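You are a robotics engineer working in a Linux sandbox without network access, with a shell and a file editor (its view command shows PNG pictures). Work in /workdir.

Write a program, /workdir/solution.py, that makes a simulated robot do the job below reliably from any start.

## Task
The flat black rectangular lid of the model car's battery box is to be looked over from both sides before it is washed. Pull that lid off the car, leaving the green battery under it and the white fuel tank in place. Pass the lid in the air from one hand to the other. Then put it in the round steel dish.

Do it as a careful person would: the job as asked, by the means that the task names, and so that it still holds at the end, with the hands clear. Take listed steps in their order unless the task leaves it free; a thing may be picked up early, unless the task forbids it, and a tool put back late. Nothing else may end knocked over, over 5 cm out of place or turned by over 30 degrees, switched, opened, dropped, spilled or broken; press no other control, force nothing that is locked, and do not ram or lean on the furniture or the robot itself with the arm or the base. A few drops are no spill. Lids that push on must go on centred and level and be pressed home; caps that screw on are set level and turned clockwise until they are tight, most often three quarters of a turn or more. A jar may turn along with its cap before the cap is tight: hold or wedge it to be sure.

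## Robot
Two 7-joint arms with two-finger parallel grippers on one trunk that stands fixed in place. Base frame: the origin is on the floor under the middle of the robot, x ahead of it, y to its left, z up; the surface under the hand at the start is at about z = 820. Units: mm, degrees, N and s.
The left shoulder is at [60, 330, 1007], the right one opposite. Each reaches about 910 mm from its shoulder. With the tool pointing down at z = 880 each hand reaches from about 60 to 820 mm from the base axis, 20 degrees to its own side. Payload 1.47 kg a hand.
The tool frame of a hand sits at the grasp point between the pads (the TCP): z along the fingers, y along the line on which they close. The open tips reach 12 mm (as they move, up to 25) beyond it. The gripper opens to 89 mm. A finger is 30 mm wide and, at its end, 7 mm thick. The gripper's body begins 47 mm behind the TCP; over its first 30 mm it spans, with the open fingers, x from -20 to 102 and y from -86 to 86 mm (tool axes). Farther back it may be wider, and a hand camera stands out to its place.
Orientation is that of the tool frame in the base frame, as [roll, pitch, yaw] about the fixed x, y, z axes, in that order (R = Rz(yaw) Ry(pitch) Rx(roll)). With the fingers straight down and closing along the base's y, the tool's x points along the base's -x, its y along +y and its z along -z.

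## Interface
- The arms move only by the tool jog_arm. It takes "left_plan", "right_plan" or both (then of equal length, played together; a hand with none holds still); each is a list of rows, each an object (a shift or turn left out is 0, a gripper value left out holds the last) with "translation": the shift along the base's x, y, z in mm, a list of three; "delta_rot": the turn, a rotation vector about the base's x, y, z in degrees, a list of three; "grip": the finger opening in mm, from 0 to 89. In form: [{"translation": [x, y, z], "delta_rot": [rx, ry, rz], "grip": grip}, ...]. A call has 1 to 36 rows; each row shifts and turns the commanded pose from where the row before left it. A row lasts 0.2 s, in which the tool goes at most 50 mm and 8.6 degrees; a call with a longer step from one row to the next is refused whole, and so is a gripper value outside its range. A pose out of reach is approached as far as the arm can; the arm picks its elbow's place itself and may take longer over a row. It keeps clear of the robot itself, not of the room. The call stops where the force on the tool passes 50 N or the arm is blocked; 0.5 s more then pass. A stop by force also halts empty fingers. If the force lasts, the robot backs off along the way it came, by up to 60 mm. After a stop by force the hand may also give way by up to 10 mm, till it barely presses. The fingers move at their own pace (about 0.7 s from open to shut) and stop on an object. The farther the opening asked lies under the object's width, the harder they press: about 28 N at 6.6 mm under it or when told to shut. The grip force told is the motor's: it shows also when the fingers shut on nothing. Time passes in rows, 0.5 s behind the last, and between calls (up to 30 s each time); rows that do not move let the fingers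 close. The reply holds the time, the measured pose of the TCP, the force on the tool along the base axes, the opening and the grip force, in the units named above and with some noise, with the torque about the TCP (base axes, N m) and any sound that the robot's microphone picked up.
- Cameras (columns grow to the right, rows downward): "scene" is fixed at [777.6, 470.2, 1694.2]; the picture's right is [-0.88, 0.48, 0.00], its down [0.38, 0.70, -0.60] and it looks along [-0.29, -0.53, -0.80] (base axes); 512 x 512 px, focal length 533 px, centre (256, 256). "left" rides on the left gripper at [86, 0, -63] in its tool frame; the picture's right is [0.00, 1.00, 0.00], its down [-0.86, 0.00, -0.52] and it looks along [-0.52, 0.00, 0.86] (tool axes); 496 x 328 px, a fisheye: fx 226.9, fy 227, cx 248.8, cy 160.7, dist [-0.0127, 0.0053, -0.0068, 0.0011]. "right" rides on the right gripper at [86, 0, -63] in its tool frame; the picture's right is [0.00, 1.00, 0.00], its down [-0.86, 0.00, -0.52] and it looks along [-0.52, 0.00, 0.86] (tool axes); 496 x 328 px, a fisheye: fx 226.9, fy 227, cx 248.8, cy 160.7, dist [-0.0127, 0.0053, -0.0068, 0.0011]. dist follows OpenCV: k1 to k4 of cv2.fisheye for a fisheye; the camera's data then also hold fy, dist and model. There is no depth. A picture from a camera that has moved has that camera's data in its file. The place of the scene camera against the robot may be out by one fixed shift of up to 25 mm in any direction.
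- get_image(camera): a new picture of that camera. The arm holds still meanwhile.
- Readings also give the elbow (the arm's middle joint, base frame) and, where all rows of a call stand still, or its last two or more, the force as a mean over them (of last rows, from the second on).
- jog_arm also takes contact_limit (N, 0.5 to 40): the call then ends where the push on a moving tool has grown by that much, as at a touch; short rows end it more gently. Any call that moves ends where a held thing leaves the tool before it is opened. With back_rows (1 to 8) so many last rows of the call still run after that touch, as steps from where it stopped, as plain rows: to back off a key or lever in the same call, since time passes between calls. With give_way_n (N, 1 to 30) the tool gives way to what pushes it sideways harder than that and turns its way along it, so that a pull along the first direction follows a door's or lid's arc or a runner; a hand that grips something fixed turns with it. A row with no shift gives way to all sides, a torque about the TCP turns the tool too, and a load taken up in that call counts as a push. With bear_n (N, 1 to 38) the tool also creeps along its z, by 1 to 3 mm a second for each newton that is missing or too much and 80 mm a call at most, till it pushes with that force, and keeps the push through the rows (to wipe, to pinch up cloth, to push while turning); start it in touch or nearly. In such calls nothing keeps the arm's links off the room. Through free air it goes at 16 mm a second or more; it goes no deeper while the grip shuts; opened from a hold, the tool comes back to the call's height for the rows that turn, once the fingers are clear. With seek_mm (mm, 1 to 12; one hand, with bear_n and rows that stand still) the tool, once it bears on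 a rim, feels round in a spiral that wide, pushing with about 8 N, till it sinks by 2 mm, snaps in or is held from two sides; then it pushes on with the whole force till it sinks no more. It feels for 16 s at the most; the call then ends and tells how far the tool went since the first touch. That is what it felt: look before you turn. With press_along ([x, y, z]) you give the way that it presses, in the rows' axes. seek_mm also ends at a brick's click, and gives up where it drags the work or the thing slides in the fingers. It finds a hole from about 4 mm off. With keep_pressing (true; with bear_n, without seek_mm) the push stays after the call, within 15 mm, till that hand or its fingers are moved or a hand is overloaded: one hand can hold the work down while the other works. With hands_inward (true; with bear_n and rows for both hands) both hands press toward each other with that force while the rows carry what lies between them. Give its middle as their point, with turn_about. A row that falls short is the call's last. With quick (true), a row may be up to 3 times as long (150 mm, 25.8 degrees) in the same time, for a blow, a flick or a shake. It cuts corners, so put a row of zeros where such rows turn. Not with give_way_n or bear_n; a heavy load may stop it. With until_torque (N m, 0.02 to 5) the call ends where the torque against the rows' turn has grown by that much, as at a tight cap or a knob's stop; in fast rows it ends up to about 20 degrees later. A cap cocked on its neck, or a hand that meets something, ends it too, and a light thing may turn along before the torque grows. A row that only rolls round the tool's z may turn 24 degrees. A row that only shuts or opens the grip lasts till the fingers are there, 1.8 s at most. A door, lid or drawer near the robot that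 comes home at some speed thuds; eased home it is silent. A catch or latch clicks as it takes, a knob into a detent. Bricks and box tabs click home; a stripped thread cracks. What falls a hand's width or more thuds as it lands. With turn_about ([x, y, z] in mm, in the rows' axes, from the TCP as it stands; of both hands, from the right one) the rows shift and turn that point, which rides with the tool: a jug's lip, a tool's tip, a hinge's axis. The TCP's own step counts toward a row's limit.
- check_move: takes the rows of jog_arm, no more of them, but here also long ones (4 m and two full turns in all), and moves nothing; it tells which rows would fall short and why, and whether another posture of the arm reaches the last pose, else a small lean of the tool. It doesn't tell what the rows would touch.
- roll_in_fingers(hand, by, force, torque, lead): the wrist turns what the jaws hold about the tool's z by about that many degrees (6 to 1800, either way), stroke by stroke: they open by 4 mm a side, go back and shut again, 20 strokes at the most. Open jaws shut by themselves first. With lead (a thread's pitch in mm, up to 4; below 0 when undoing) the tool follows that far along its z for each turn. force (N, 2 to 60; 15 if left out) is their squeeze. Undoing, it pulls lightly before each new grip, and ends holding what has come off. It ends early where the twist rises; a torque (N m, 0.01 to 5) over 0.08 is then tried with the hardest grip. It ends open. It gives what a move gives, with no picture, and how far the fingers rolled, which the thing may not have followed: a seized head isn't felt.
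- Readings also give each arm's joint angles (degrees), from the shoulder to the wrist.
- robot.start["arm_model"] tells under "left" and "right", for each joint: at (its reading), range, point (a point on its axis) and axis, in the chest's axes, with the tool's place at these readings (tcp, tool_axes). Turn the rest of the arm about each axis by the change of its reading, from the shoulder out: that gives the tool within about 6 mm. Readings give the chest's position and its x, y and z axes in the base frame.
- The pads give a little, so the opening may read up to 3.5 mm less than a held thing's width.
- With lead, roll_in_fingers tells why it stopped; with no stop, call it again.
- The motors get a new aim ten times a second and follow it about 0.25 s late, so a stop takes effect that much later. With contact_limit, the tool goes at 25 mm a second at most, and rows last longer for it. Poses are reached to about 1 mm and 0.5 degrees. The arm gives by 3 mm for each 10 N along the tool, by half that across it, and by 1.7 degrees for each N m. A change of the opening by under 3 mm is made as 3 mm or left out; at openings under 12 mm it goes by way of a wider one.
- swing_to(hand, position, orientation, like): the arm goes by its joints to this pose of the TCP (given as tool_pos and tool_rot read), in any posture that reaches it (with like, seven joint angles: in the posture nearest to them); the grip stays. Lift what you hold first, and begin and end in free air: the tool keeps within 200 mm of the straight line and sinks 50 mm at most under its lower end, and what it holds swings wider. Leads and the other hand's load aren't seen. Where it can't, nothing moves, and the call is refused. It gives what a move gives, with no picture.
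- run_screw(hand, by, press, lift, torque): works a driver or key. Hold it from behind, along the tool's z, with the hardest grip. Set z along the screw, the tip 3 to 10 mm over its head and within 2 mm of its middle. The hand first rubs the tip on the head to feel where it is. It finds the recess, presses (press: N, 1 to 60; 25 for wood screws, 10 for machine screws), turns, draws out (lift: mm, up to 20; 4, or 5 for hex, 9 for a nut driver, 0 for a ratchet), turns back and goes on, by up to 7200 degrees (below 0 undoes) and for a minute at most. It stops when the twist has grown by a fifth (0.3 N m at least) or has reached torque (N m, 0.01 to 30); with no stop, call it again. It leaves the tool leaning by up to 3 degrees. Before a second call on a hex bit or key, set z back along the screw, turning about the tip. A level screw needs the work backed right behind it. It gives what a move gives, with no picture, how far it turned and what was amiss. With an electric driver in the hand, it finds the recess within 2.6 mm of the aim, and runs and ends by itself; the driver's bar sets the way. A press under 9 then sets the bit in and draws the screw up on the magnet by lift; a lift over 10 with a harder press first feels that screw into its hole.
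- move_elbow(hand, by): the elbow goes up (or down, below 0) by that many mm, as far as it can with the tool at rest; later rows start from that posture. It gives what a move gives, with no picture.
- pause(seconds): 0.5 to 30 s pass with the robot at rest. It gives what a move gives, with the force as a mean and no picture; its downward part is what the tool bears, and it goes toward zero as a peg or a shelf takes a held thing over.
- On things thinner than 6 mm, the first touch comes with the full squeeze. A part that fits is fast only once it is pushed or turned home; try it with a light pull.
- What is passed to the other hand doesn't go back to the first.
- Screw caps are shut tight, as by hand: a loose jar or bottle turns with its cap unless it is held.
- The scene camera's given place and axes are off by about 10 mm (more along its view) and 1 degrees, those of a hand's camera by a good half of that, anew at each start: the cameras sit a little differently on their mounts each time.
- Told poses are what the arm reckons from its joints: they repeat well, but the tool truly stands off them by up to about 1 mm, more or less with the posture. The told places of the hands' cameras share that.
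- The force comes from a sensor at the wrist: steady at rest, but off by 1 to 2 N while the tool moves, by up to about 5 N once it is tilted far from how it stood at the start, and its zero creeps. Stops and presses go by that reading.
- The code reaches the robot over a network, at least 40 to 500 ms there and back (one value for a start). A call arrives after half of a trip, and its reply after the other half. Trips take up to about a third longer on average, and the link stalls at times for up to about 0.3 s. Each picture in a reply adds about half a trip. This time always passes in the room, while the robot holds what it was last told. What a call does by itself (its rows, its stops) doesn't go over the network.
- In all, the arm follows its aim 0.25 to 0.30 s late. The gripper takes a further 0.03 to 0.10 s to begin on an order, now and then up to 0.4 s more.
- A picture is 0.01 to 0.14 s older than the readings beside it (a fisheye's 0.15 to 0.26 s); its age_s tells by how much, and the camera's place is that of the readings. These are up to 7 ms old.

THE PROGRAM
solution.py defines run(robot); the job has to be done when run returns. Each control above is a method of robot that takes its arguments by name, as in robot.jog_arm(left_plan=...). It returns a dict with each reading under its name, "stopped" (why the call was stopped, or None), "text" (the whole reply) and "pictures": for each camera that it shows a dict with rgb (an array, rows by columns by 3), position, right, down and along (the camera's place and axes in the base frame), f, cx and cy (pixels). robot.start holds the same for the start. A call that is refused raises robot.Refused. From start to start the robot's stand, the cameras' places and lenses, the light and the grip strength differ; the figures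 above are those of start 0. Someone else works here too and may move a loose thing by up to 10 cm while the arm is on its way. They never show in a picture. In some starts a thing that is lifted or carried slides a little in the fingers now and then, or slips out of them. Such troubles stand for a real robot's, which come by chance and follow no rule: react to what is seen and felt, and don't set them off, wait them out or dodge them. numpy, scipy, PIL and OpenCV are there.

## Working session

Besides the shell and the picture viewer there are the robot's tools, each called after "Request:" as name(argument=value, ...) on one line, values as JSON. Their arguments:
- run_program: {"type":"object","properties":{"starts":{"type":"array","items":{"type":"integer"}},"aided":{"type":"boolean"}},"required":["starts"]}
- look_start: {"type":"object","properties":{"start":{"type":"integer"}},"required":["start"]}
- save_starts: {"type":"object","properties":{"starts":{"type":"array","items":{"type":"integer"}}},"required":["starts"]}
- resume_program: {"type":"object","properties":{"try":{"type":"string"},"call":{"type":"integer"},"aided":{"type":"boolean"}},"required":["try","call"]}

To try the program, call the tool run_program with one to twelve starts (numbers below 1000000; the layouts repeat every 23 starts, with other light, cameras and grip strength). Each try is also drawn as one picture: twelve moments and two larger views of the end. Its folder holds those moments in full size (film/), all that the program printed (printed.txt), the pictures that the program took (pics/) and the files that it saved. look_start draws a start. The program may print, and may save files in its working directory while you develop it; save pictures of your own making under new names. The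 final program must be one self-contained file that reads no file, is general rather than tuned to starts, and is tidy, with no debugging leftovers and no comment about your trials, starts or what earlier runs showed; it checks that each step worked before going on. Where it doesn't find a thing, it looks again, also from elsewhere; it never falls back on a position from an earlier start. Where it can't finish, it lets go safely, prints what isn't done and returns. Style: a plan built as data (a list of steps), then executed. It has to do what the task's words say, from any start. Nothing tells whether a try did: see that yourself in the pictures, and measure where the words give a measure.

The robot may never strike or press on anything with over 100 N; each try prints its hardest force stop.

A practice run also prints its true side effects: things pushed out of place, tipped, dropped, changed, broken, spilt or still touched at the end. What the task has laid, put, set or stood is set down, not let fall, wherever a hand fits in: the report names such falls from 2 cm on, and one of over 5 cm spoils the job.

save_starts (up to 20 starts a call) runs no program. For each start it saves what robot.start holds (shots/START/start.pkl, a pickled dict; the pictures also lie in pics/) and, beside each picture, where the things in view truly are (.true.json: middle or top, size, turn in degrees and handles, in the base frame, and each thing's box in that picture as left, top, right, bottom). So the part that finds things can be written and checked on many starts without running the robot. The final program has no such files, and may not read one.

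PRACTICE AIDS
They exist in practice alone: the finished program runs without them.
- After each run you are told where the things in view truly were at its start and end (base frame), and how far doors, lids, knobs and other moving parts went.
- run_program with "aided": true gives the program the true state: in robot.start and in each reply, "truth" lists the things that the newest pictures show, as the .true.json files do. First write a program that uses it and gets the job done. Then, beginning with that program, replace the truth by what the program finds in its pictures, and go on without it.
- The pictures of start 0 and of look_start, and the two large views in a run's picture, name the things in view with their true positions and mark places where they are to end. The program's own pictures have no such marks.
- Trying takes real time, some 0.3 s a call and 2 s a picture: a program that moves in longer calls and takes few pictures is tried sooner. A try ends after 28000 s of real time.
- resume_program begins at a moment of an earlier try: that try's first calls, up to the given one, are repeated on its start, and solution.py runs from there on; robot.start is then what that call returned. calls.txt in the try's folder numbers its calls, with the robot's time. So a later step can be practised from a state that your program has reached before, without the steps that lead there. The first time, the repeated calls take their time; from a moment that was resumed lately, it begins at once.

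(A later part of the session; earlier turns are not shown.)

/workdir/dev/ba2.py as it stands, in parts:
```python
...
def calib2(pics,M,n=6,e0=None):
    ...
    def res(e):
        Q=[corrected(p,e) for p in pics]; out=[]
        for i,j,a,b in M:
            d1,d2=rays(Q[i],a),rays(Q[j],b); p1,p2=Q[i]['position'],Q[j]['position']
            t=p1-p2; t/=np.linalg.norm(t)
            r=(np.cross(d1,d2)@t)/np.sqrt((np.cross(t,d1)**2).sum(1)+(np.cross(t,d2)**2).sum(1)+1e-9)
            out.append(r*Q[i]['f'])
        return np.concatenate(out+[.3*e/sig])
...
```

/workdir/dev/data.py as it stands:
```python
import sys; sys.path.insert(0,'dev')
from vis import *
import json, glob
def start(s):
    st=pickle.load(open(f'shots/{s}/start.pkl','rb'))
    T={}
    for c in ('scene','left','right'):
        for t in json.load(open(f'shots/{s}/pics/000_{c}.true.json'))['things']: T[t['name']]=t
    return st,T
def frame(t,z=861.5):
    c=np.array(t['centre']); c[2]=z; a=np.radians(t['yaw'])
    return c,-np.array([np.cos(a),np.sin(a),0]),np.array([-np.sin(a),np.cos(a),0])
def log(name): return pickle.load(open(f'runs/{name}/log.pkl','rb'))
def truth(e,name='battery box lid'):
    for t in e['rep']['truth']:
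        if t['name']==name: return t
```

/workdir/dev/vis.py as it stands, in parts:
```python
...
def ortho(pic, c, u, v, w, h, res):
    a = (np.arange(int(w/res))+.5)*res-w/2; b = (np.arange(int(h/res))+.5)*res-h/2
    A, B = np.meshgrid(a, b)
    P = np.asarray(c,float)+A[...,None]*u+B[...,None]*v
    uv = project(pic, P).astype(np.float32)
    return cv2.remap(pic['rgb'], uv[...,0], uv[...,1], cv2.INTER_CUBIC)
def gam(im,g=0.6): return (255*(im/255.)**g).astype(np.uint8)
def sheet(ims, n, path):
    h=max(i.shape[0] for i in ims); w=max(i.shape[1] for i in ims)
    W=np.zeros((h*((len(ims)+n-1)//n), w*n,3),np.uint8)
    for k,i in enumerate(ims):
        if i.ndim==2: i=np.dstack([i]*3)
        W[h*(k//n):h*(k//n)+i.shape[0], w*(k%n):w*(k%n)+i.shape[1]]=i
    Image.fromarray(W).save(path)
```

View /workdir/view/a.png

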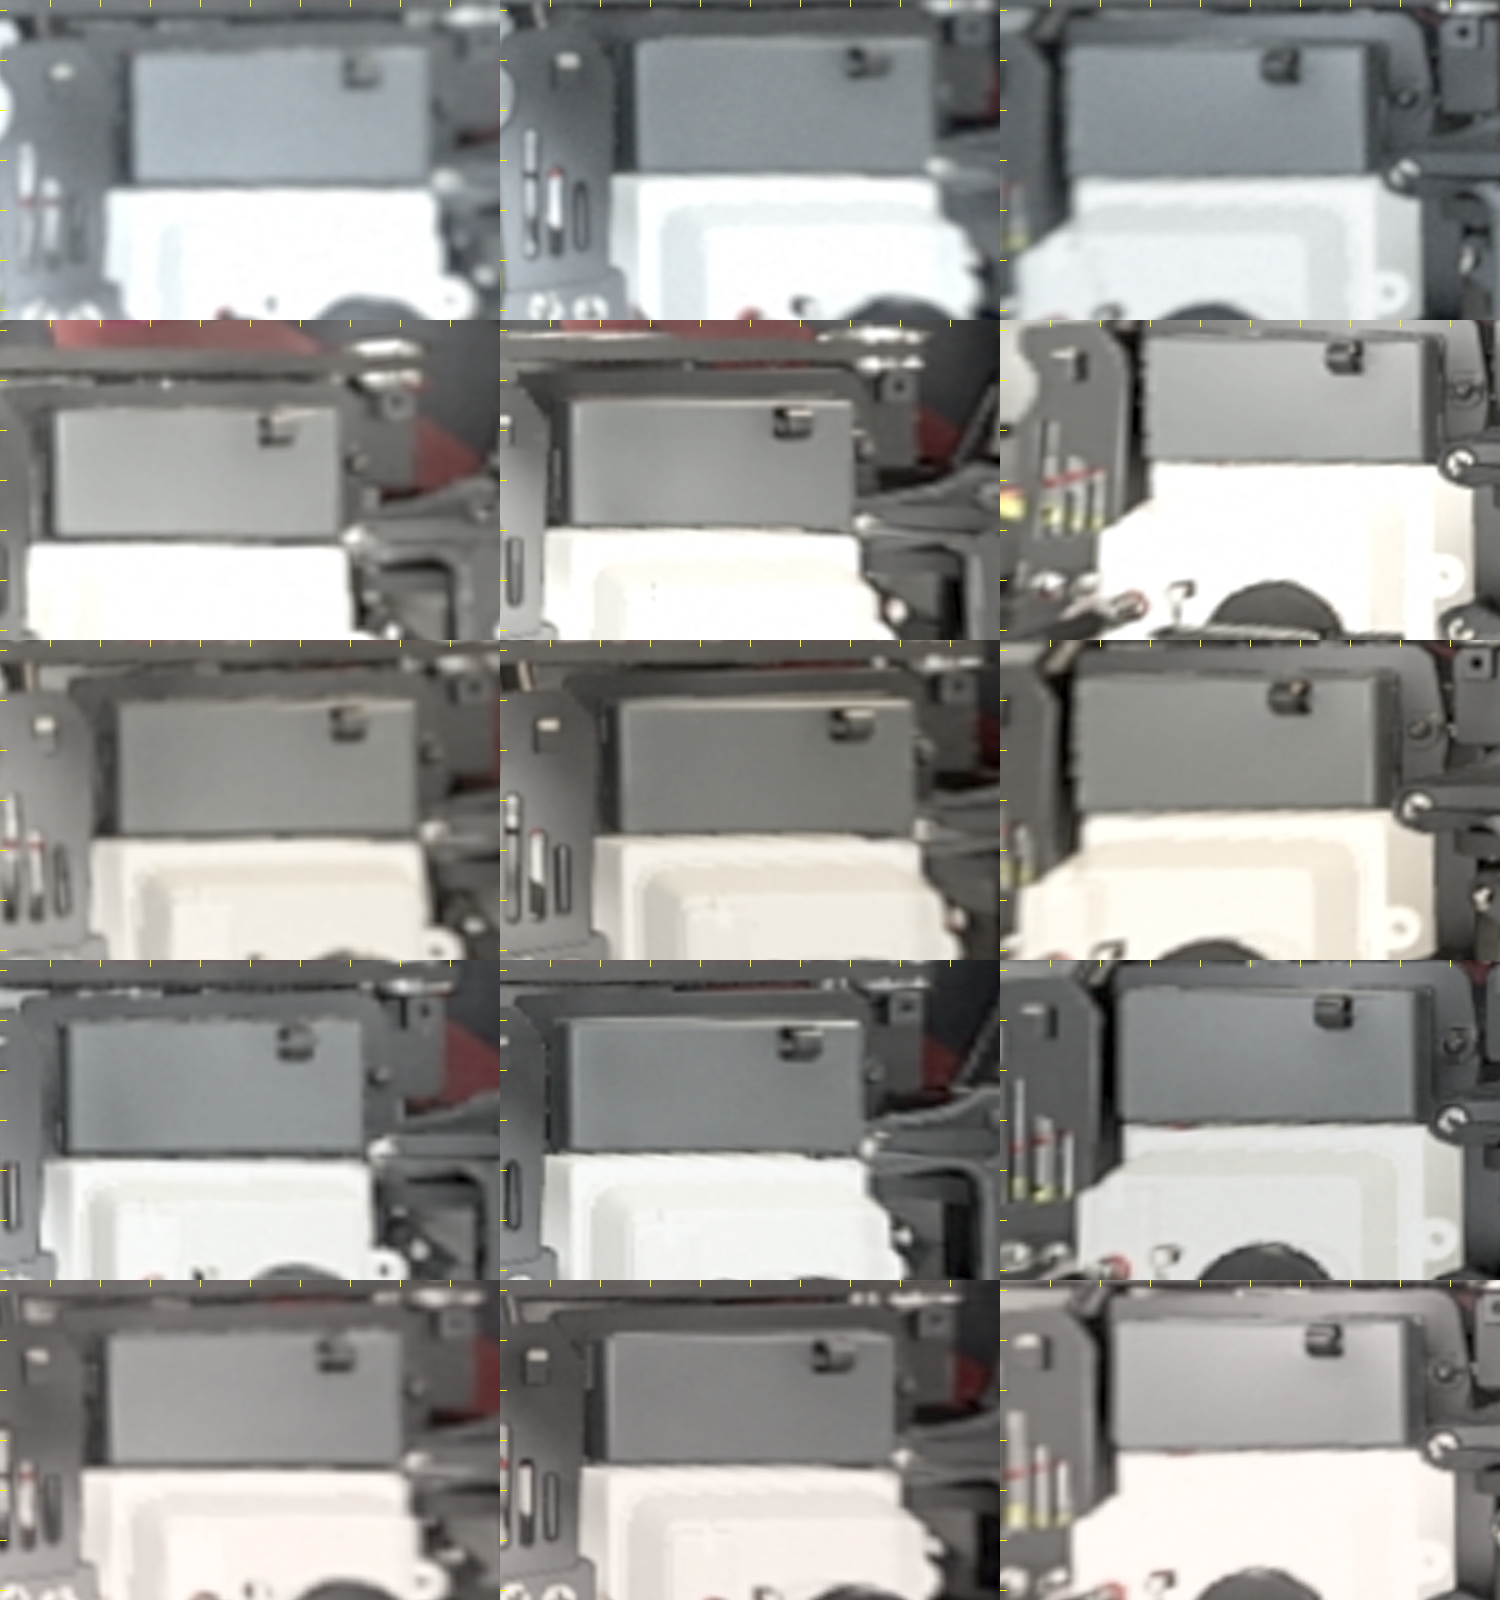

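```bash
cd /workdir; cat > /tmp/a.py <<'E'
import sys; sys.path.insert(0,'dev')
from data import *
ims=[]
ex,ey=np.array([0,1.,0]),np.array([1.,0,0])
for s in (14,15,16,17,18,23,26,29):
    L=log(f'012_start{s}'); c=np.array([truth(e) for e in L if e['tag']=='near1'][0]['centre']); c[2]+=1
    for e in L:
        if e['tag'] in('find','near1','near2','end'):
            ims.append(gam(ortho(e['pic'],c,ex,ey,150,150,.8),.7))
sheet(ims,8,'view/a.png')
E
python /tmp/a.py; grep -E "^REL" runs/010_start7/out.txt | cut -c1-200;  grep -E "^REL" runs/011_start7/out.txt | cut -c1-200
```

```text
REL gripped t 12.8 [ -9.96 -16.06  25.65] lid [719.0, 108.0, 860.0] -57.0 0 gap 5.6 27.0 None [] dish [500.0, 0.0, 832.0]
REL pulled t 14.7 [-10.55 -15.31  25.77] lid [719.0, 110.0, 870.0] -57.0 1 gap 5.6 26.9 None ['heard: pop'] dish [500.0, 0.0, 832.0]
REL up t 16.3 [-10.21 -14.73  25.57] lid [718.0, 110.0, 916.0] -57.0 1 gap 5.6 27.1 None [] dish [500.0, 0.0, 832.0]
REL up t 16.3 [-10.21 -14.73  25.57] lid [718.0, 110.0, 916.0] -57.0 1 gap 5.6 27.1 None [] dish [500.0, 0.0, 832.0]
REL off car t 18.2 [ 14.23  19.12 123.78] lid [579.0, 60.0, 827.0] -47.0 0 gap 0.0 22.6 stopped in row 5 (left hand): the held thing left the tool; the commanded pose is now the measured one [] dish [
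REL at meeting t 20.6 [-179.03  -33.5   142.73] lid [579.0, 60.0, 827.0] -47.0 0 gap 0.0 22.5 None [] dish [500.0, 0.0, 832.0]
REL at meeting t 20.6 [-179.03  -33.5   142.73] lid [579.0, 60.0, 827.0] -47.0 0 gap 0.0 22.5 None [] dish [500.0, 0.0, 832.0]
REL far t 23.5 [-178.85  -33.6   142.5 ] lid [579.0, 60.0, 827.0] -47.0 0 gap 0.0 22.6 None [] dish [500.0, 0.0, 832.0]
REL near t 24.6 [-178.25  -33.91  142.82] lid [579.0, 60.0, 827.0] -47.0 0 gap 0.0 23.6 None [] dish [500.0, 0.0, 832.0]
REL at t 27.5 [-178.25  -33.81  142.79] lid [579.0, 60.0, 827.0] -47.0 0 gap 0.0 22.3 None [] dish [500.0, 0.0, 832.0]
REL both t 28.8 [-104.31  167.86   65.97] lid [579.0, 60.0, 827.0] -47.0 0 gap 0.0 23.1 None [] dish [500.0, 0.0, 832.0]
REL passed t 32.7 [-104.24  167.76   65.9 ] lid [579.0, 60.0, 827.0] -47.0 0 gap 0.0 22.7 None [] dish [500.0, 0.0, 832.0]
REL over dish t 34.6 [-122.84  246.4   169.91] lid [579.0, 60.0, 827.0] -47.0 0 gap 0.0 22.2 None [] dish [500.0, 0.0, 832.0]
REL down t 41.4 [-58.32 246.76 104.45] lid [579.0, 60.0, 827.0] -47.0 0 gap 0.0 22.9 None [] dish [500.0, 0.0, 832.0]
REL end t 44.5 [-114.86  245.68  161.97] lid [579.0, 60.0, 827.0] -47.0 0 gap 38.1 0.1 None [] dish [500.0, 0.0, 832.0]
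REL gripped t 12.1 [ -9.35 -16.18  25.54] lid [718.0, 110.0, 860.0] -57.0 0 gap 5.6 26.9  []
REL pulled t 13.6 [ -9.11 -15.9   25.47] lid [718.0, 110.0, 867.0] -57.0 1 gap 5.6 27.1  ['heard: pop']
REL shifted t 15.8 [ -9.   -15.92  25.47] lid [703.0, 101.0, 867.0] -57.0 1 gap 5.6 26.7  []
REL rest t 18.0 [ -8.88 -15.52  25.77] lid [703.0, 101.0, 862.0] -57.0 2 gap 5.6 26.9 stopped in row 8 (left hand): the force on the tool changed  []
REL open t 18.9 [ -9.93 -19.38  26.22] lid [706.0, 98.0, 862.0] -57.0 3 gap 16.0 0.1  []
REL rested t 20.5 [-10.12 -20.21  62.75] lid [706.0, 98.0, 862.0] -57.0 5 gap 16.0 0.1  []
REL regripped t 30.5 [ 0.26  0.35 19.4 ] lid [706.0, 98.0, 862.0] -56.0 4 gap 28.3 28.2  []
REL up t 31.5 [-0.13  0.36 19.2 ] lid [706.0, 98.0, 881.0] -57.0 4 gap 28.3 28.4  []
REL up t 32.5 [ 0.34 -0.62 18.9 ] lid [706.0, 98.0, 900.0] -57.0 4 gap 28.3 27.6  []
REL up t 33.5 [-0.2  -0.11 19.2 ] lid [706.0, 99.0, 919.0] -57.0 4 gap 28.3 27.9  []
REL off car t 34.5 [ 0.09 -0.65 19.2 ] lid [673.0, 78.0, 919.0] -57.0 4 gap 28.3 27.9  []
REL off car t 35.5 [-0.16 -0.82 18.9 ] lid [639.0, 56.0, 920.0] -57.0 3 gap 28.3 28.0  []
REL off car t 36.5 [-0.52 -0.34 19.1 ] lid [605.0, 34.0, 919.0] -57.0 4 gap 28.3 28.0  []
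REL carry t 38.6 [-0.08  0.2  18.9 ] lid [500.0, 139.0, 931.0] -57.0 4 gap 28.3 27.8  []
REL carry t 40.5 [ 12.06 -20.56 124.14] lid [424.0, 140.0, 827.0] -57.0 0 gap 0.0 22.4 stopped in row 5 (left hand): the held thing left the tool;  []
REL carry t 42.1 [ 96.97  34.47 123.58] lid [424.0, 140.0, 827.0] -57.0 0 gap 0.0 23.0  []
REL carry t 43.7 [ 12.69 -19.95 122.17] lid [424.0, 140.0, 827.0] -57.0 0 gap 0.0 22.5  []
REL end t 43.7 [ 12.69 -19.95 122.17] lid [424.0, 140.0, 827.0] -57.0 0 gap 0.0 22.5  []
```

View /workdir/view/a.png

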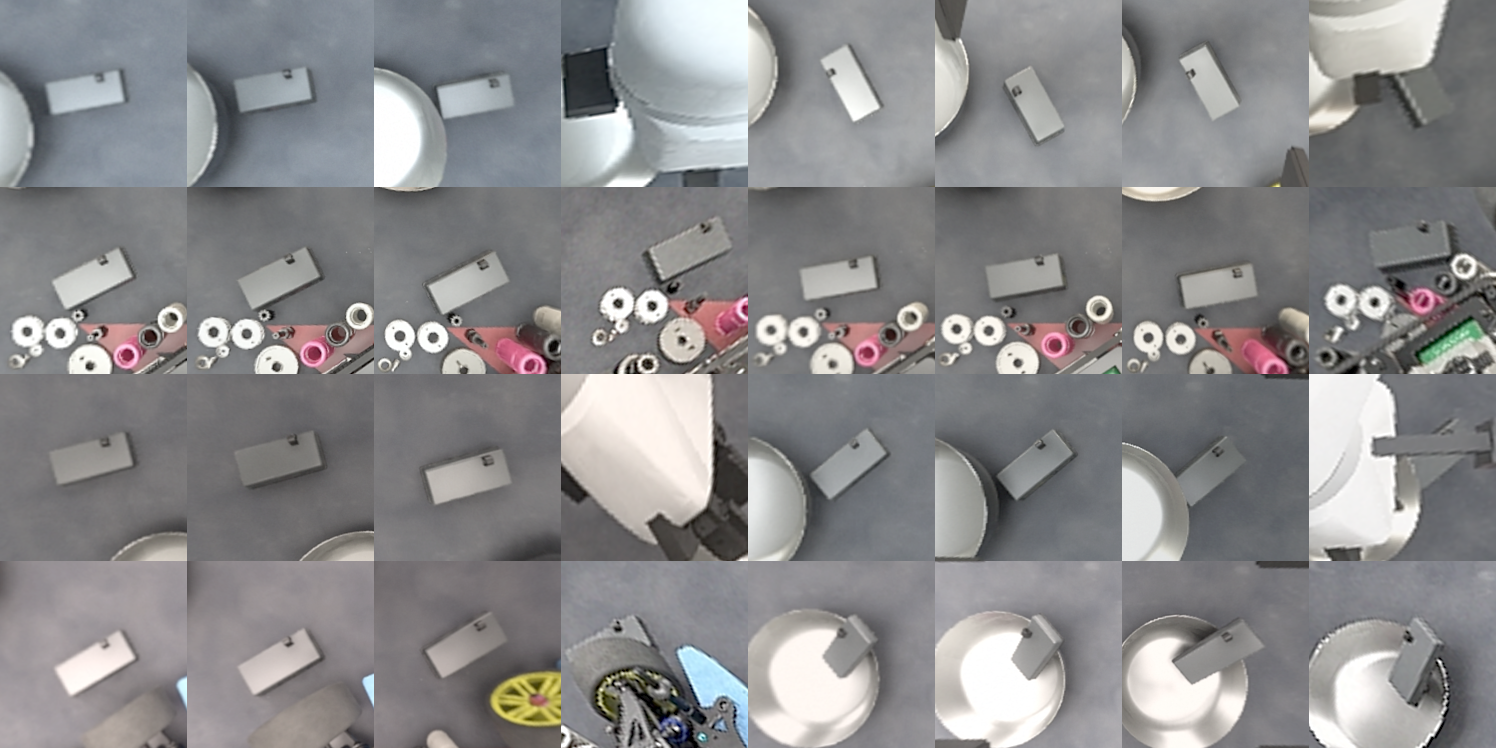

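```bash
cd /workdir; cat > dev/see.py <<'E'
import math
from collections import namedtuple

import cv2
import numpy as np
from scipy.spatial.transform import Rotation

UP = np.array([0.0, 0.0, 1.0])
DISH_RADIUS = 57.5
Spot = namedtuple("Spot", "score place yaw")


def axes(yaw):
    """Level unit vectors: along the heading, and to its right."""
    c, s = math.cos(math.radians(yaw)), math.sin(math.radians(yaw))
    return np.array([c, s, 0.0]), np.array([s, -c, 0.0])


def project(picture, points):
    """Pixel columns and rows of points given in the base frame."""
    offset = points - picture["position"]
    x, y, z = (offset @ picture[axis] for axis in ("right", "down", "along"))
    if "dist" in picture:
        radius = np.hypot(x, y) + 1e-9
        angle = np.arctan2(radius, z)
        scale = angle * np.polyval([*picture["dist"][::-1], 1.0], angle ** 2) / radius
    else:
        scale = 1.0 / np.maximum(z, 1e-3)
    return (picture["cx"] + picture["f"] * scale * x,
            picture["cy"] + picture.get("fy", picture["f"]) * scale * y)


class Plan:
    """A picture redrawn on a level plane; a template is scored at all places in it at once."""

    def __init__(self, picture, centre, yaw, reach, margin, step):
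        self.step, self.margin = step, round(margin / step)
        half = round(reach / step)
        self.count = 2 * half + 1
        ticks = np.arange(-half - self.margin, half + self.margin + 1) * step
        u, v = axes(yaw)
        points = centre + ticks[None, :, None] * u + ticks[:, None, None] * v
        self.places = self.shifted(points, 0, 0)
        columns, rows = (a.astype(np.float32) for a in project(picture, points))
        rgb = cv2.remap(picture["rgb"].astype(np.float32), columns, rows, cv2.INTER_LINEAR,
                        borderMode=cv2.BORDER_REPLICATE) + 12
        self.light = np.log(rgb.min(axis=2))
        self.blue = np.log(rgb[..., 2] / rgb[..., 0]) - np.log(rgb[..., 2] / rgb[..., 1])
        self.green = np.log(rgb[..., 1] / np.maximum(rgb[..., 0], rgb[..., 2]))
        self.grey = np.log(rgb.mean(axis=2))

    def shifted(self, layer, u, v):
        column, row = self.margin + round(u / self.step), self.margin + round(v / self.step)
        return layer[row:row + self.count, column:column + self.count]

    def mean(self, layer, u0, u1, v0, v1):
        size = tuple(2 * int(side / self.step / 2) + 1 for side in (u1 - u0, v1 - v0))
        return self.shifted(cv2.blur(layer, size), (u0 + u1) / 2, (v0 + v1) / 2)

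    def edges(self, blur, soft):
        """Brightness slopes along u and v, squashed so that weak edges count too."""
        slope_v, slope_u = np.gradient(cv2.GaussianBlur(self.grey, (0, 0), blur / self.step), self.step)
        size = np.hypot(slope_u, slope_v) + soft
        return slope_u / size, slope_v / size


def search(picture, template, centre, reach, yaws, step):
    best = Spot(-np.inf, centre, 0.0)
    for yaw in yaws:
        plan = Plan(picture, centre, yaw, reach, template.margin, step)
        scores = template(plan)
        index = np.unravel_index(np.argmax(scores), scores.shape)
        if scores[index] > best.score:
            best = Spot(float(scores[index]), plan.places[index], yaw)
    return best


def car(p):
    bumper = p.mean(p.blue, 155, 180, -15, 80) - np.maximum(p.mean(p.blue, 70, 130, -15, 80), p.mean(p.blue, 205, 235, -15, 80))
    tank = p.mean(p.light, -25, 25, 16, 44) - np.maximum(p.mean(p.light, -25, 25, -14, 8), p.mean(p.light, 45, 130, 0, 65))
    return np.sqrt(np.clip(bumper, 0, None) * np.clip(tank, 0, None))
car.margin = 240


def seated(p):
    def step(inner, outer, cap):
        return np.tanh((p.mean(p.grey, *inner) - p.mean(p.grey, *outer)) / cap)
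    flange = sum(step((u, u + 16, 14, 17), (u, u + 16, 11, 14), 0.8) for u in (-26, -8, 10)) / 3
    ends = (step((27, 30, -11, 10), (30, 33, -11, 10), 0.4) + step((-30, -27, -11, 10), (-33, -30, -11, 10), 0.4)) / 2
    nub = (step((5, 11, -12, -6), (12.5, 19, -12, -6), 0.4) + step((21, 27, -12, -6), (12.5, 19, -12, -6), 0.4)) / 2
    return 0.5 * flange + 0.25 * ends + 0.25 * nub
seated.margin = 36


def dish(p):
    slope_u, slope_v = p.edges(max(p.step, 1.0), 0.02)
    angles = np.linspace(0, 2 * np.pi, 72, endpoint=False)
    rim = 0
    for c, s in zip(np.cos(angles), np.sin(angles)):
        at = DISH_RADIUS * c, DISH_RADIUS * s
        rim = rim - c * p.shifted(slope_u, *at) - s * p.shifted(slope_v, *at)
    return rim / len(angles)
dish.margin = 64


def loose(p):
    slope_u, slope_v = (np.abs(slope) for slope in p.edges(0.7, 0.02))
    ends, sides, busy = slope_u - slope_v, slope_v - slope_u, slope_u + slope_v
    outline = [p.mean(sides, -27, 27, v - 1, v + 1) for v in (-13.5, 13.5)]
    outline += [p.mean(ends, u - 1, u + 1, -11, 11) for u in (-30, 30)]
    return (np.mean(outline, axis=0) + np.min(outline, axis=0)) / 2 - 0.5 * p.mean(busy, -26, 26, -9, 9)
loose.margin = 34
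E
cat > /tmp/a.py <<'E'
import sys,time; sys.path.insert(0,'dev')
from data import *
import see
from multiprocessing import Pool
def f(s):
    st,T=start(s); c,u,v=frame(T['battery box lid']); out=f'{s:2d}'
    d=np.array(T['steel parts dish']['centre'])
    for cam in ('scene','left','right'):
        t=time.time()
        r=see.search(st['pictures'][cam],see.car,np.array([560,0,861.5]),400,range(0,360,6),5)
        out+=f' | {cam} {r.score:.2f} {(r.place-c)@u:5.0f} {(r.place-c)@v:5.0f} {r.yaw:4d}'
        r=see.search(st['pictures'][cam],see.dish,np.array([560,0,845.]),400,[0],2.5)
        out+=f'  D {r.score:.2f} {r.place[0]-d[0]:5.0f} {r.place[1]-d[1]:5.0f}'
    return out+f' {time.time()-t:.1f}'
cv2.setNumThreads(1)
with Pool(4) as p: print('\n'.join(p.map(f,range(40))))
E
nproc; OMP_NUM_THREADS=1 python /tmp/a.py
```

```text
2
 0 | scene 0.42    -6   -34  114  D 0.67   -15   -28 | left 0.66    12    -8  102  D 0.73    -2   -10 | right 0.56    -2   -22  126  D 0.67    -2     5 1.4
 1 | scene 0.41    19   -19  108  D 0.55   -20     8 | left 0.60    16   -17  102  D 0.68    -8    -2 | right 0.44   -16   -19  132  D 0.60     0     2 1.2
 2 | scene 0.34    22   -18  108  D 0.60   -20    10 | left 0.59    11   -18  102  D 0.65    -2     0 | right 0.53    -7   -36  120  D 0.59    -2    -5 1.2
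 3 | scene 0.41    20   -32  102  D 0.74   -20   -10 | left 0.60    15   -18  102  D 0.72    -8     0 | right 0.51    -4   -11  138  D 0.66    -8     5 1.4
 4 | scene 0.46    14   -20  120  D 0.58   -32    10 | left 0.66    13    -7  102  D 0.77     0    -2 | right 0.57   -12    -3  132  D 0.69    -2    -2 1.2
 5 | scene 0.41  -128    78  102  D 0.57   -20   -35 | left 0.60    15    -1  102  D 0.69     8     8 | right 0.53    -7   -17  126  D 0.61     2     0 1.2
 6 | scene 0.45    -9     7  120  D 0.75     5     2 | left 0.63    14   -13  102  D 0.75    -2     0 | right 0.36   -17   -26  126  D 0.70    -2    -2 1.5
 7 | scene 0.41   -33   -30  126  D 0.68   -18   -25 | left 0.61     9    -9  102  D 0.75     5    -5 | right 0.51    -6     6  132  D 0.66     0     8 1.2
 8 | scene 0.40    23   -23  108  D 0.64   -18    12 | left 0.62    21   -15  102  D 0.76    -5     5 | right 0.51   -16    -9  132  D 0.76     0    -2 1.1
 9 | scene 0.38    22    16  108  D 0.73    25    38 | left 0.57    10    -4  102  D 0.59    10     0 | right 0.51   -13   -27  126  D 0.53    -2    -8 1.4
10 | scene 0.37    37   -18  114  D 0.55   -30    32 | left 0.58    15   -12  102  D 0.65    -2    -2 | right 0.46   -10   -32  120  D 0.58    -2    -2 1.1
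11 | scene 0.49  -102   110  102  D 0.71     2    10 | left 0.60    22   -19  102  D 0.68    -5     8 | right 0.52   -13   -32  126  D 0.59   -12   -10 1.2
12 | scene 0.42     4     4  132  D 0.65   -12    18 | left 0.57    16    -1  102  D 0.67     8     5 | right 0.49    -9   -41  126  D 0.55   -10    -5 1.2
13 | scene 0.51  -108   139  108  D 0.71    12    25 | left 0.58    16   -16  102  D 0.62    -8    -2 | right 0.51   -15     0  132  D 0.61    10     2 1.5
14 | scene 0.52    14    23  126  D 0.63    -2    28 | left 0.59    13    -7  102  D 0.67     8    -2 | right 0.30  -450  -321  228  D 0.63    -2    -5 1.2
15 | scene 0.45    16   -14  108  D 0.68   -10    10 | left 0.57    20   -42  102  D 0.64   -15    -5 | right 0.54    -2   -21  120  D 0.59    -2    -2 1.2
16 | scene 0.42    34   -15  108  D 0.52   -30    35 | left 0.60    20   -10  102  D 0.67     2    -2 | right 0.54     2   -17  126  D 0.64    -5    10 1.3
17 | scene 0.54   -78    70   96  D 0.57  -340  -138 | left 0.59    19   -10  102  D 0.74     2     0 | right 0.57   -16    -9  132  D 0.64     2    -5 1.2
18 | scene 0.41    15     4  102  D 0.62  -325  -318 | left 0.56     2    -6  102  D 0.61     2   -20 | right 0.27   -28   -30  126  D 0.62     2     2 1.2
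19 | scene 0.49  -137   131  108  D 0.63  -338  -210 | left 0.51     8    -9  102  D 0.47     2   -10 | right 0.33    -1   -28  102  D 0.41     8    -8 1.3
20 | scene 0.34     4   -28  108  D 0.65  -340  -230 | left 0.52     7   -20  102  D 0.49     0   -15 | right 0.42   -17   -21  126  D 0.47     8     0 1.1
21 | scene 0.55  -120   105  108  D 0.70    -5    -2 | left 0.64     4     0  102  D 0.68    10   -18 | right 0.30   -26   -66  354  D 0.67     5   -10 1.2
22 | scene 0.43    32    21  108  D 0.59     8     8 | left 0.56     9   -14  102  D 0.59     0     2 | right 0.51    -7   -17  126  D 0.57     2     5 1.2
23 | scene 0.47    21    -7  120  D 0.68   -10    25 | left 0.63    22   -21  102  D 0.75    -8    -2 | right 0.47    -8   -27  126  D 0.66    -8     0 1.1
24 | scene 0.50  -109    76  108  D 0.61   -38   -18 | left 0.59    15   -12  102  D 0.63     5    -2 | right 0.52    -3   -27  126  D 0.53    -5     2 1.2
25 | scene 0.42   -10    -5  114  D 0.72    -2     2 | left 0.58    22    -4  102  D 0.64     0    10 | right 0.55    -2   -22  126  D 0.64    -2     8 1.1
26 | scene 0.50  -139    78  102  D 0.51   -10   -50 | left 0.60    28    -8  102  D 0.67    -5    10 | right 0.50    -7   -22  126  D 0.63    -2     0 1.1
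27 | scene 0.47  -140   100  102  D 0.46     0   -40 | left 0.58    28   -17  102  D 0.56    -8    12 | right 0.47   -13   -21  126  D 0.53     5    -2 1.2
28 | scene 0.44    38   -29  120  D 0.56   -42    35 | left 0.61    35   -25  102  D 0.70   -15     8 | right 0.52    -8   -32  126  D 0.61    -8    -5 1.1
29 | scene 0.40    13    -7  108  D 0.76     5     8 | left 0.59    14   -13  102  D 0.70     0     0 | right 0.34   -33   -35  126  D 0.63     0   -10 1.1
30 | scene 0.39    -2   -20  108  D 0.64     2   -12 | left 0.61    13    -8  102  D 0.68     0    -5 | right 0.33   -41    35  126  D 0.66    -8    -5 1.2
31 | scene 0.37    20   -49  108  D 0.66   -38    -5 | left 0.64    12    -7  102  D 0.68     5    -2 | right 0.51   -18   -36  126  D 0.60    -2   -10 1.1
32 | scene 0.46   -29    11  120  D 0.63    12   -12 | left 0.62    19   -11  102  D 0.63     0     0 | right 0.48   -12   -31  126  D 0.58    -5    -2 1.1
33 | scene 0.39    -2   -14   84  D 0.72    10   -12 | left 0.60    13    -7  102  D 0.68     2     0 | right 0.50   -13   -31  126  D 0.60    -2    -2 1.2
34 | scene 0.43  -103    99  102  D 0.50   -18     2 | left 0.61    19   -10  102  D 0.63     2     2 | right 0.49    -6   -11  132  D 0.58     2     8 1.2
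35 | scene 0.39    15   -35  120  D 0.47   -28     0 | left 0.57    22   -15  102  D 0.54    -8     2 | right 0.50   -12   -11  126  D 0.52     8     2 0.7
36 | scene 0.41    -1   -29  108  D 0.65  -320   340 | left 0.58     9     2  102  D 0.56     5     0 | right 0.49    -7   -26  120  D 0.47     0     0 0.5
37 | scene 0.42    11    -6  108  D 0.76     2     8 | left 0.62    12    -8   96  D 0.71     0   -12 | right 0.27    61   -84   54  D 0.72     0   -10 0.6
38 | scene 0.38    25   -10   90  D 0.74     8     0 | left 0.60    16   -16  102  D 0.70    -5     2 | right 0.55  -118   217  150  D 0.59     2    10 0.5
39 | scene 0.47   -11    -5  114  D 0.73    15     2 | left 0.61    20   -10  102  D 0.70     0     8 | right 0.55    -3   -22  126  D 0.64    -5     2 0.5
```

```bash
cd /workdir; python - <<'E'
import re
s=open('dev/see.py').read()
s=s.replace('''        self.blue = np.log(rgb[..., 2] / rgb[..., 0]) - np.log(rgb[..., 2] / rgb[..., 1])
''','''        self.blue = np.clip(np.minimum(rgb[..., 2] - rgb[..., 0], 3 * (rgb[..., 2] - rgb[..., 1])), 0, 1)
''')
s=s.replace('''        rgb = cv2.remap(picture["rgb"].astype(np.float32), columns, rows, cv2.INTER_LINEAR,
                        borderMode=cv2.BORDER_REPLICATE) + 12
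''','''        rgb = cv2.remap(picture["balanced"], columns, rows, cv2.INTER_LINEAR, borderMode=cv2.BORDER_REPLICATE)
''')
s=s.replace('''def search(picture, template, centre, reach, yaws, step):
''','''def search(picture, template, centre, reach, yaws, step):
    rgb = picture["rgb"].astype(np.float32) + 12
    picture = dict(picture, balanced=rgb / np.median(rgb[rgb.sum(axis=2) > 90], axis=0))
''')
s=s.replace('''    bumper = p.mean(p.blue, 155, 180, -15, 80) - np.maximum(p.mean(p.blue, 70, 130, -15, 80), p.mean(p.blue, 205, 235, -15, 80))
''','''    bumper = (p.mean(p.blue, 150, 175, -40, 10) + p.mean(p.blue, 160, 185, 10, 70) + p.mean(p.blue, 150, 175, 70, 120)) / 3
    bumper -= np.maximum(p.mean(p.blue, 70, 130, -15, 95), p.mean(p.blue, 205, 235, -15, 95))
''')
open('dev/see.py','w').write(s)
E
OMP_NUM_THREADS=1 python /tmp/a.py
```

```text
 0 | scene 0.60    -7   -33  120  D 0.67   -15   -28 | left 0.88     4   -12  126  D 0.73    -2   -10 | right 0.86     3   -22  126  D 0.67    -2     5 1.4
 1 | scene 0.31    14   -26  120  D 0.55   -20     8 | left 0.79     6   -28  126  D 0.68    -8    -2 | right 0.60    -9   -22  126  D 0.60     0     2 1.7
 2 | scene 0.27    13   -21  114  D 0.60   -20    10 | left 0.83    -2   -17  126  D 0.65    -2     0 | right 0.79    -8   -37  126  D 0.60    -2    -5 1.3
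 3 | scene 0.57    14   -36  114  D 0.74   -20   -10 | left 0.81     3   -18  126  D 0.72    -8     0 | right 0.79    -0   -10  132  D 0.66    -8     5 1.6
 4 | scene 0.72    20   -35  120  D 0.58   -32    10 | left 0.91     3    -7  126  D 0.77     0    -2 | right 0.81    -8    -9  132  D 0.69    -2    -2 1.8
 5 | scene 0.58   -11   -42  120  D 0.57   -20   -35 | left 0.83     8   -13  126  D 0.69     8     8 | right 0.83    -2   -17  126  D 0.61     2     0 1.3
 6 | scene 0.64    -6   -12  126  D 0.75     5     2 | left 0.85     9   -12  126  D 0.75    -2     0 | right 0.52    -7   -26  126  D 0.70    -2    -2 1.6
 7 | scene 0.63   -33   -30  126  D 0.68   -18   -25 | left 0.88    -3   -17  126  D 0.75     5    -5 | right 0.73     4     4  132  D 0.66     0     8 1.8
 8 | scene 0.59    13   -23  126  D 0.64   -18    12 | left 0.88     8   -23  126  D 0.76    -5     5 | right 0.75   -12   -15  132  D 0.76     0    -2 1.3
 9 | scene 0.36    31    18  108  D 0.73    25    38 | left 0.75    -2   -17  126  D 0.59    10     0 | right 0.58   -13   -27  126  D 0.53    -2    -8 1.5
10 | scene 0.20    27   -24  114  D 0.55   -30    32 | left 0.78     2   -27  126  D 0.65    -2    -2 | right 0.59    -8   -31  126  D 0.59    -2    -2 1.7
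11 | scene 0.45     8    -8  126  D 0.71     2    10 | left 0.83    12   -28  126  D 0.68    -5     8 | right 0.78    -8   -42  126  D 0.59   -12   -10 1.4
12 | scene 0.64    14    -5  120  D 0.65   -12    18 | left 0.85     8   -12  126  D 0.67     8     5 | right 0.78    -4   -42  126  D 0.55   -10    -5 1.4
13 | scene 0.40    33     7  114  D 0.71    12    25 | left 0.79     7   -28  126  D 0.62    -8    -2 | right 0.74    -7   -12  126  D 0.61    10     2 1.3
14 | scene 0.66    23     5  120  D 0.63    -2    28 | left 0.84     2   -17  126  D 0.67     8    -2 | right 0.36  -450  -321  228  D 0.64    -2    -5 1.3
15 | scene 0.62     7   -16  120  D 0.68   -10    10 | left 0.84    11   -48  126  D 0.64   -15    -5 | right 0.82    -2   -22  126  D 0.59    -2    -2 1.3
16 | scene 0.34    23    -8  126  D 0.52   -30    35 | left 0.84     8    -7  126  D 0.67     2    -2 | right 0.79     7   -17  126  D 0.64    -5    10 1.5
17 | scene 0.57    41   -33  108  D 0.57  -340  -138 | left 0.86     8   -23  126  D 0.74     2     0 | right 0.84    -7   -22  126  D 0.64     2    -5 1.5
18 | scene 0.64    -2    -1  120  D 0.62  -325  -318 | left 0.79    -7    -6  126  D 0.61     2   -20 | right 0.35    -5   -26  120  D 0.62     2     2 1.4
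19 | scene 0.53   -23    -2  120  D 0.63  -338  -210 | left 0.27     7   -23  132  D 0.47     2   -10 | right 0.22   316   221   36  D 0.42     8    -8 1.2
20 | scene 0.23    -5   113   96  D 0.65  -340  -230 | left 0.26     6   -28  132  D 0.49     0   -15 | right 0.29   -22   -21  126  D 0.48     8     0 1.4
21 | scene 0.53    17   -20  114  D 0.70    -5    -2 | left 0.88    -6    -2  126  D 0.68    10   -18 | right 0.31  -469  -328  240  D 0.67     5   -10 1.4
22 | scene 0.33    35    26  120  D 0.59     8     8 | left 0.76     3   -22  126  D 0.59     0     2 | right 0.72    -2   -17  126  D 0.57     2     5 1.4
23 | scene 0.73    21    -7  120  D 0.68   -10    25 | left 0.83     8   -18  126  D 0.75    -8    -2 | right 0.68    -8   -27  126  D 0.66    -8     0 1.7
24 | scene 0.36    22   -55  114  D 0.61   -38   -18 | left 0.78     7   -17  126  D 0.63     5    -2 | right 0.75     2   -27  126  D 0.53    -5     2 1.3
25 | scene 0.61    -7   -21  120  D 0.72    -2     2 | left 0.82    14    -3  126  D 0.64     0    10 | right 0.80     3   -22  126  D 0.64    -2     8 1.3
26 | scene 0.44   -21   -39  120  D 0.51   -10   -50 | left 0.82    19    -8  126  D 0.67    -5    10 | right 0.76    -2   -22  126  D 0.63    -2     0 1.3
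27 | scene 0.34   -13   -25  114  D 0.46     0   -40 | left 0.75    17   -23  126  D 0.56    -8    12 | right 0.59    -8   -21  126  D 0.53     5    -2 1.4
28 | scene 0.39    43   -29  120  D 0.56   -42    35 | left 0.84    23   -23  126  D 0.70   -15     8 | right 0.81    -3   -32  126  D 0.61    -8    -5 1.3
29 | scene 0.41    10    -6  114  D 0.76     5     8 | left 0.79     3   -22  126  D 0.70     0     0 | right 0.44   -22   -31  126  D 0.63     0   -10 1.2
30 | scene 0.54   -11   -22  120  D 0.64     2   -12 | left 0.85     2    -7  126  D 0.68     0    -5 | right 0.33  -435  -332  222  D 0.66    -8    -5 1.3
31 | scene 0.31    14   -50  120  D 0.66   -38    -5 | left 0.85     3    -7  126  D 0.68     5    -2 | right 0.79   -13   -37  126  D 0.60    -2   -10 1.2
32 | scene 0.67   -23    -9  120  D 0.63    15   -12 | left 0.82     9   -12  126  D 0.63     0     0 | right 0.67    -7   -31  126  D 0.59    -5    -2 1.2
33 | scene 0.36   -19   -21  114  D 0.72    10   -12 | left 0.82     8    -7  126  D 0.68     2     0 | right 0.77    -8   -31  126  D 0.60    -2    -2 1.3
34 | scene 0.47    17   -20  114  D 0.50   -18     2 | left 0.82     8   -18  126  D 0.63     2     2 | right 0.75    -2   -12  126  D 0.58     2     8 1.3
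35 | scene 0.56    15   -35  120  D 0.48   -28     0 | left 0.55    12   -27  126  D 0.54    -8     2 | right 0.72    -7   -11  126  D 0.53     8     2 0.9
36 | scene 0.39     5   -33  108  D 0.65  -320   340 | left 0.69     4     3  126  D 0.56     5     0 | right 0.62    -8   -27  126  D 0.47     0     0 0.6
37 | scene 0.60     9    -6  120  D 0.76     2     8 | left 0.87    -2    -7  126  D 0.72     0   -12 | right 0.29    -5   -36  120  D 0.72     0   -10 0.6
38 | scene 0.47     6   -12  114  D 0.74     8     0 | left 0.85     7   -28  126  D 0.70    -5     2 | right 0.75     3   -12  126  D 0.59     2    10 0.6
39 | scene 0.74   -12    -2  120  D 0.73    15     2 | left 0.86     7   -17  126  D 0.70     0     8 | right 0.87     2   -22  126  D 0.64    -5     2 0.6
```

```bash
cd /workdir; cat > /tmp/b.py <<'E'
import sys; sys.path.insert(0,'dev')
from data import *
ims=[]
for s in (19,20,35):
    st,T=start(s)
    for cam in ('scene','left','right'): ims.append(cv2.resize(st['pictures'][cam]['rgb'],(496,400)))
sheet(ims,3,'view/a.png')
E
python /tmp/b.py
```

```text
(no output)
```

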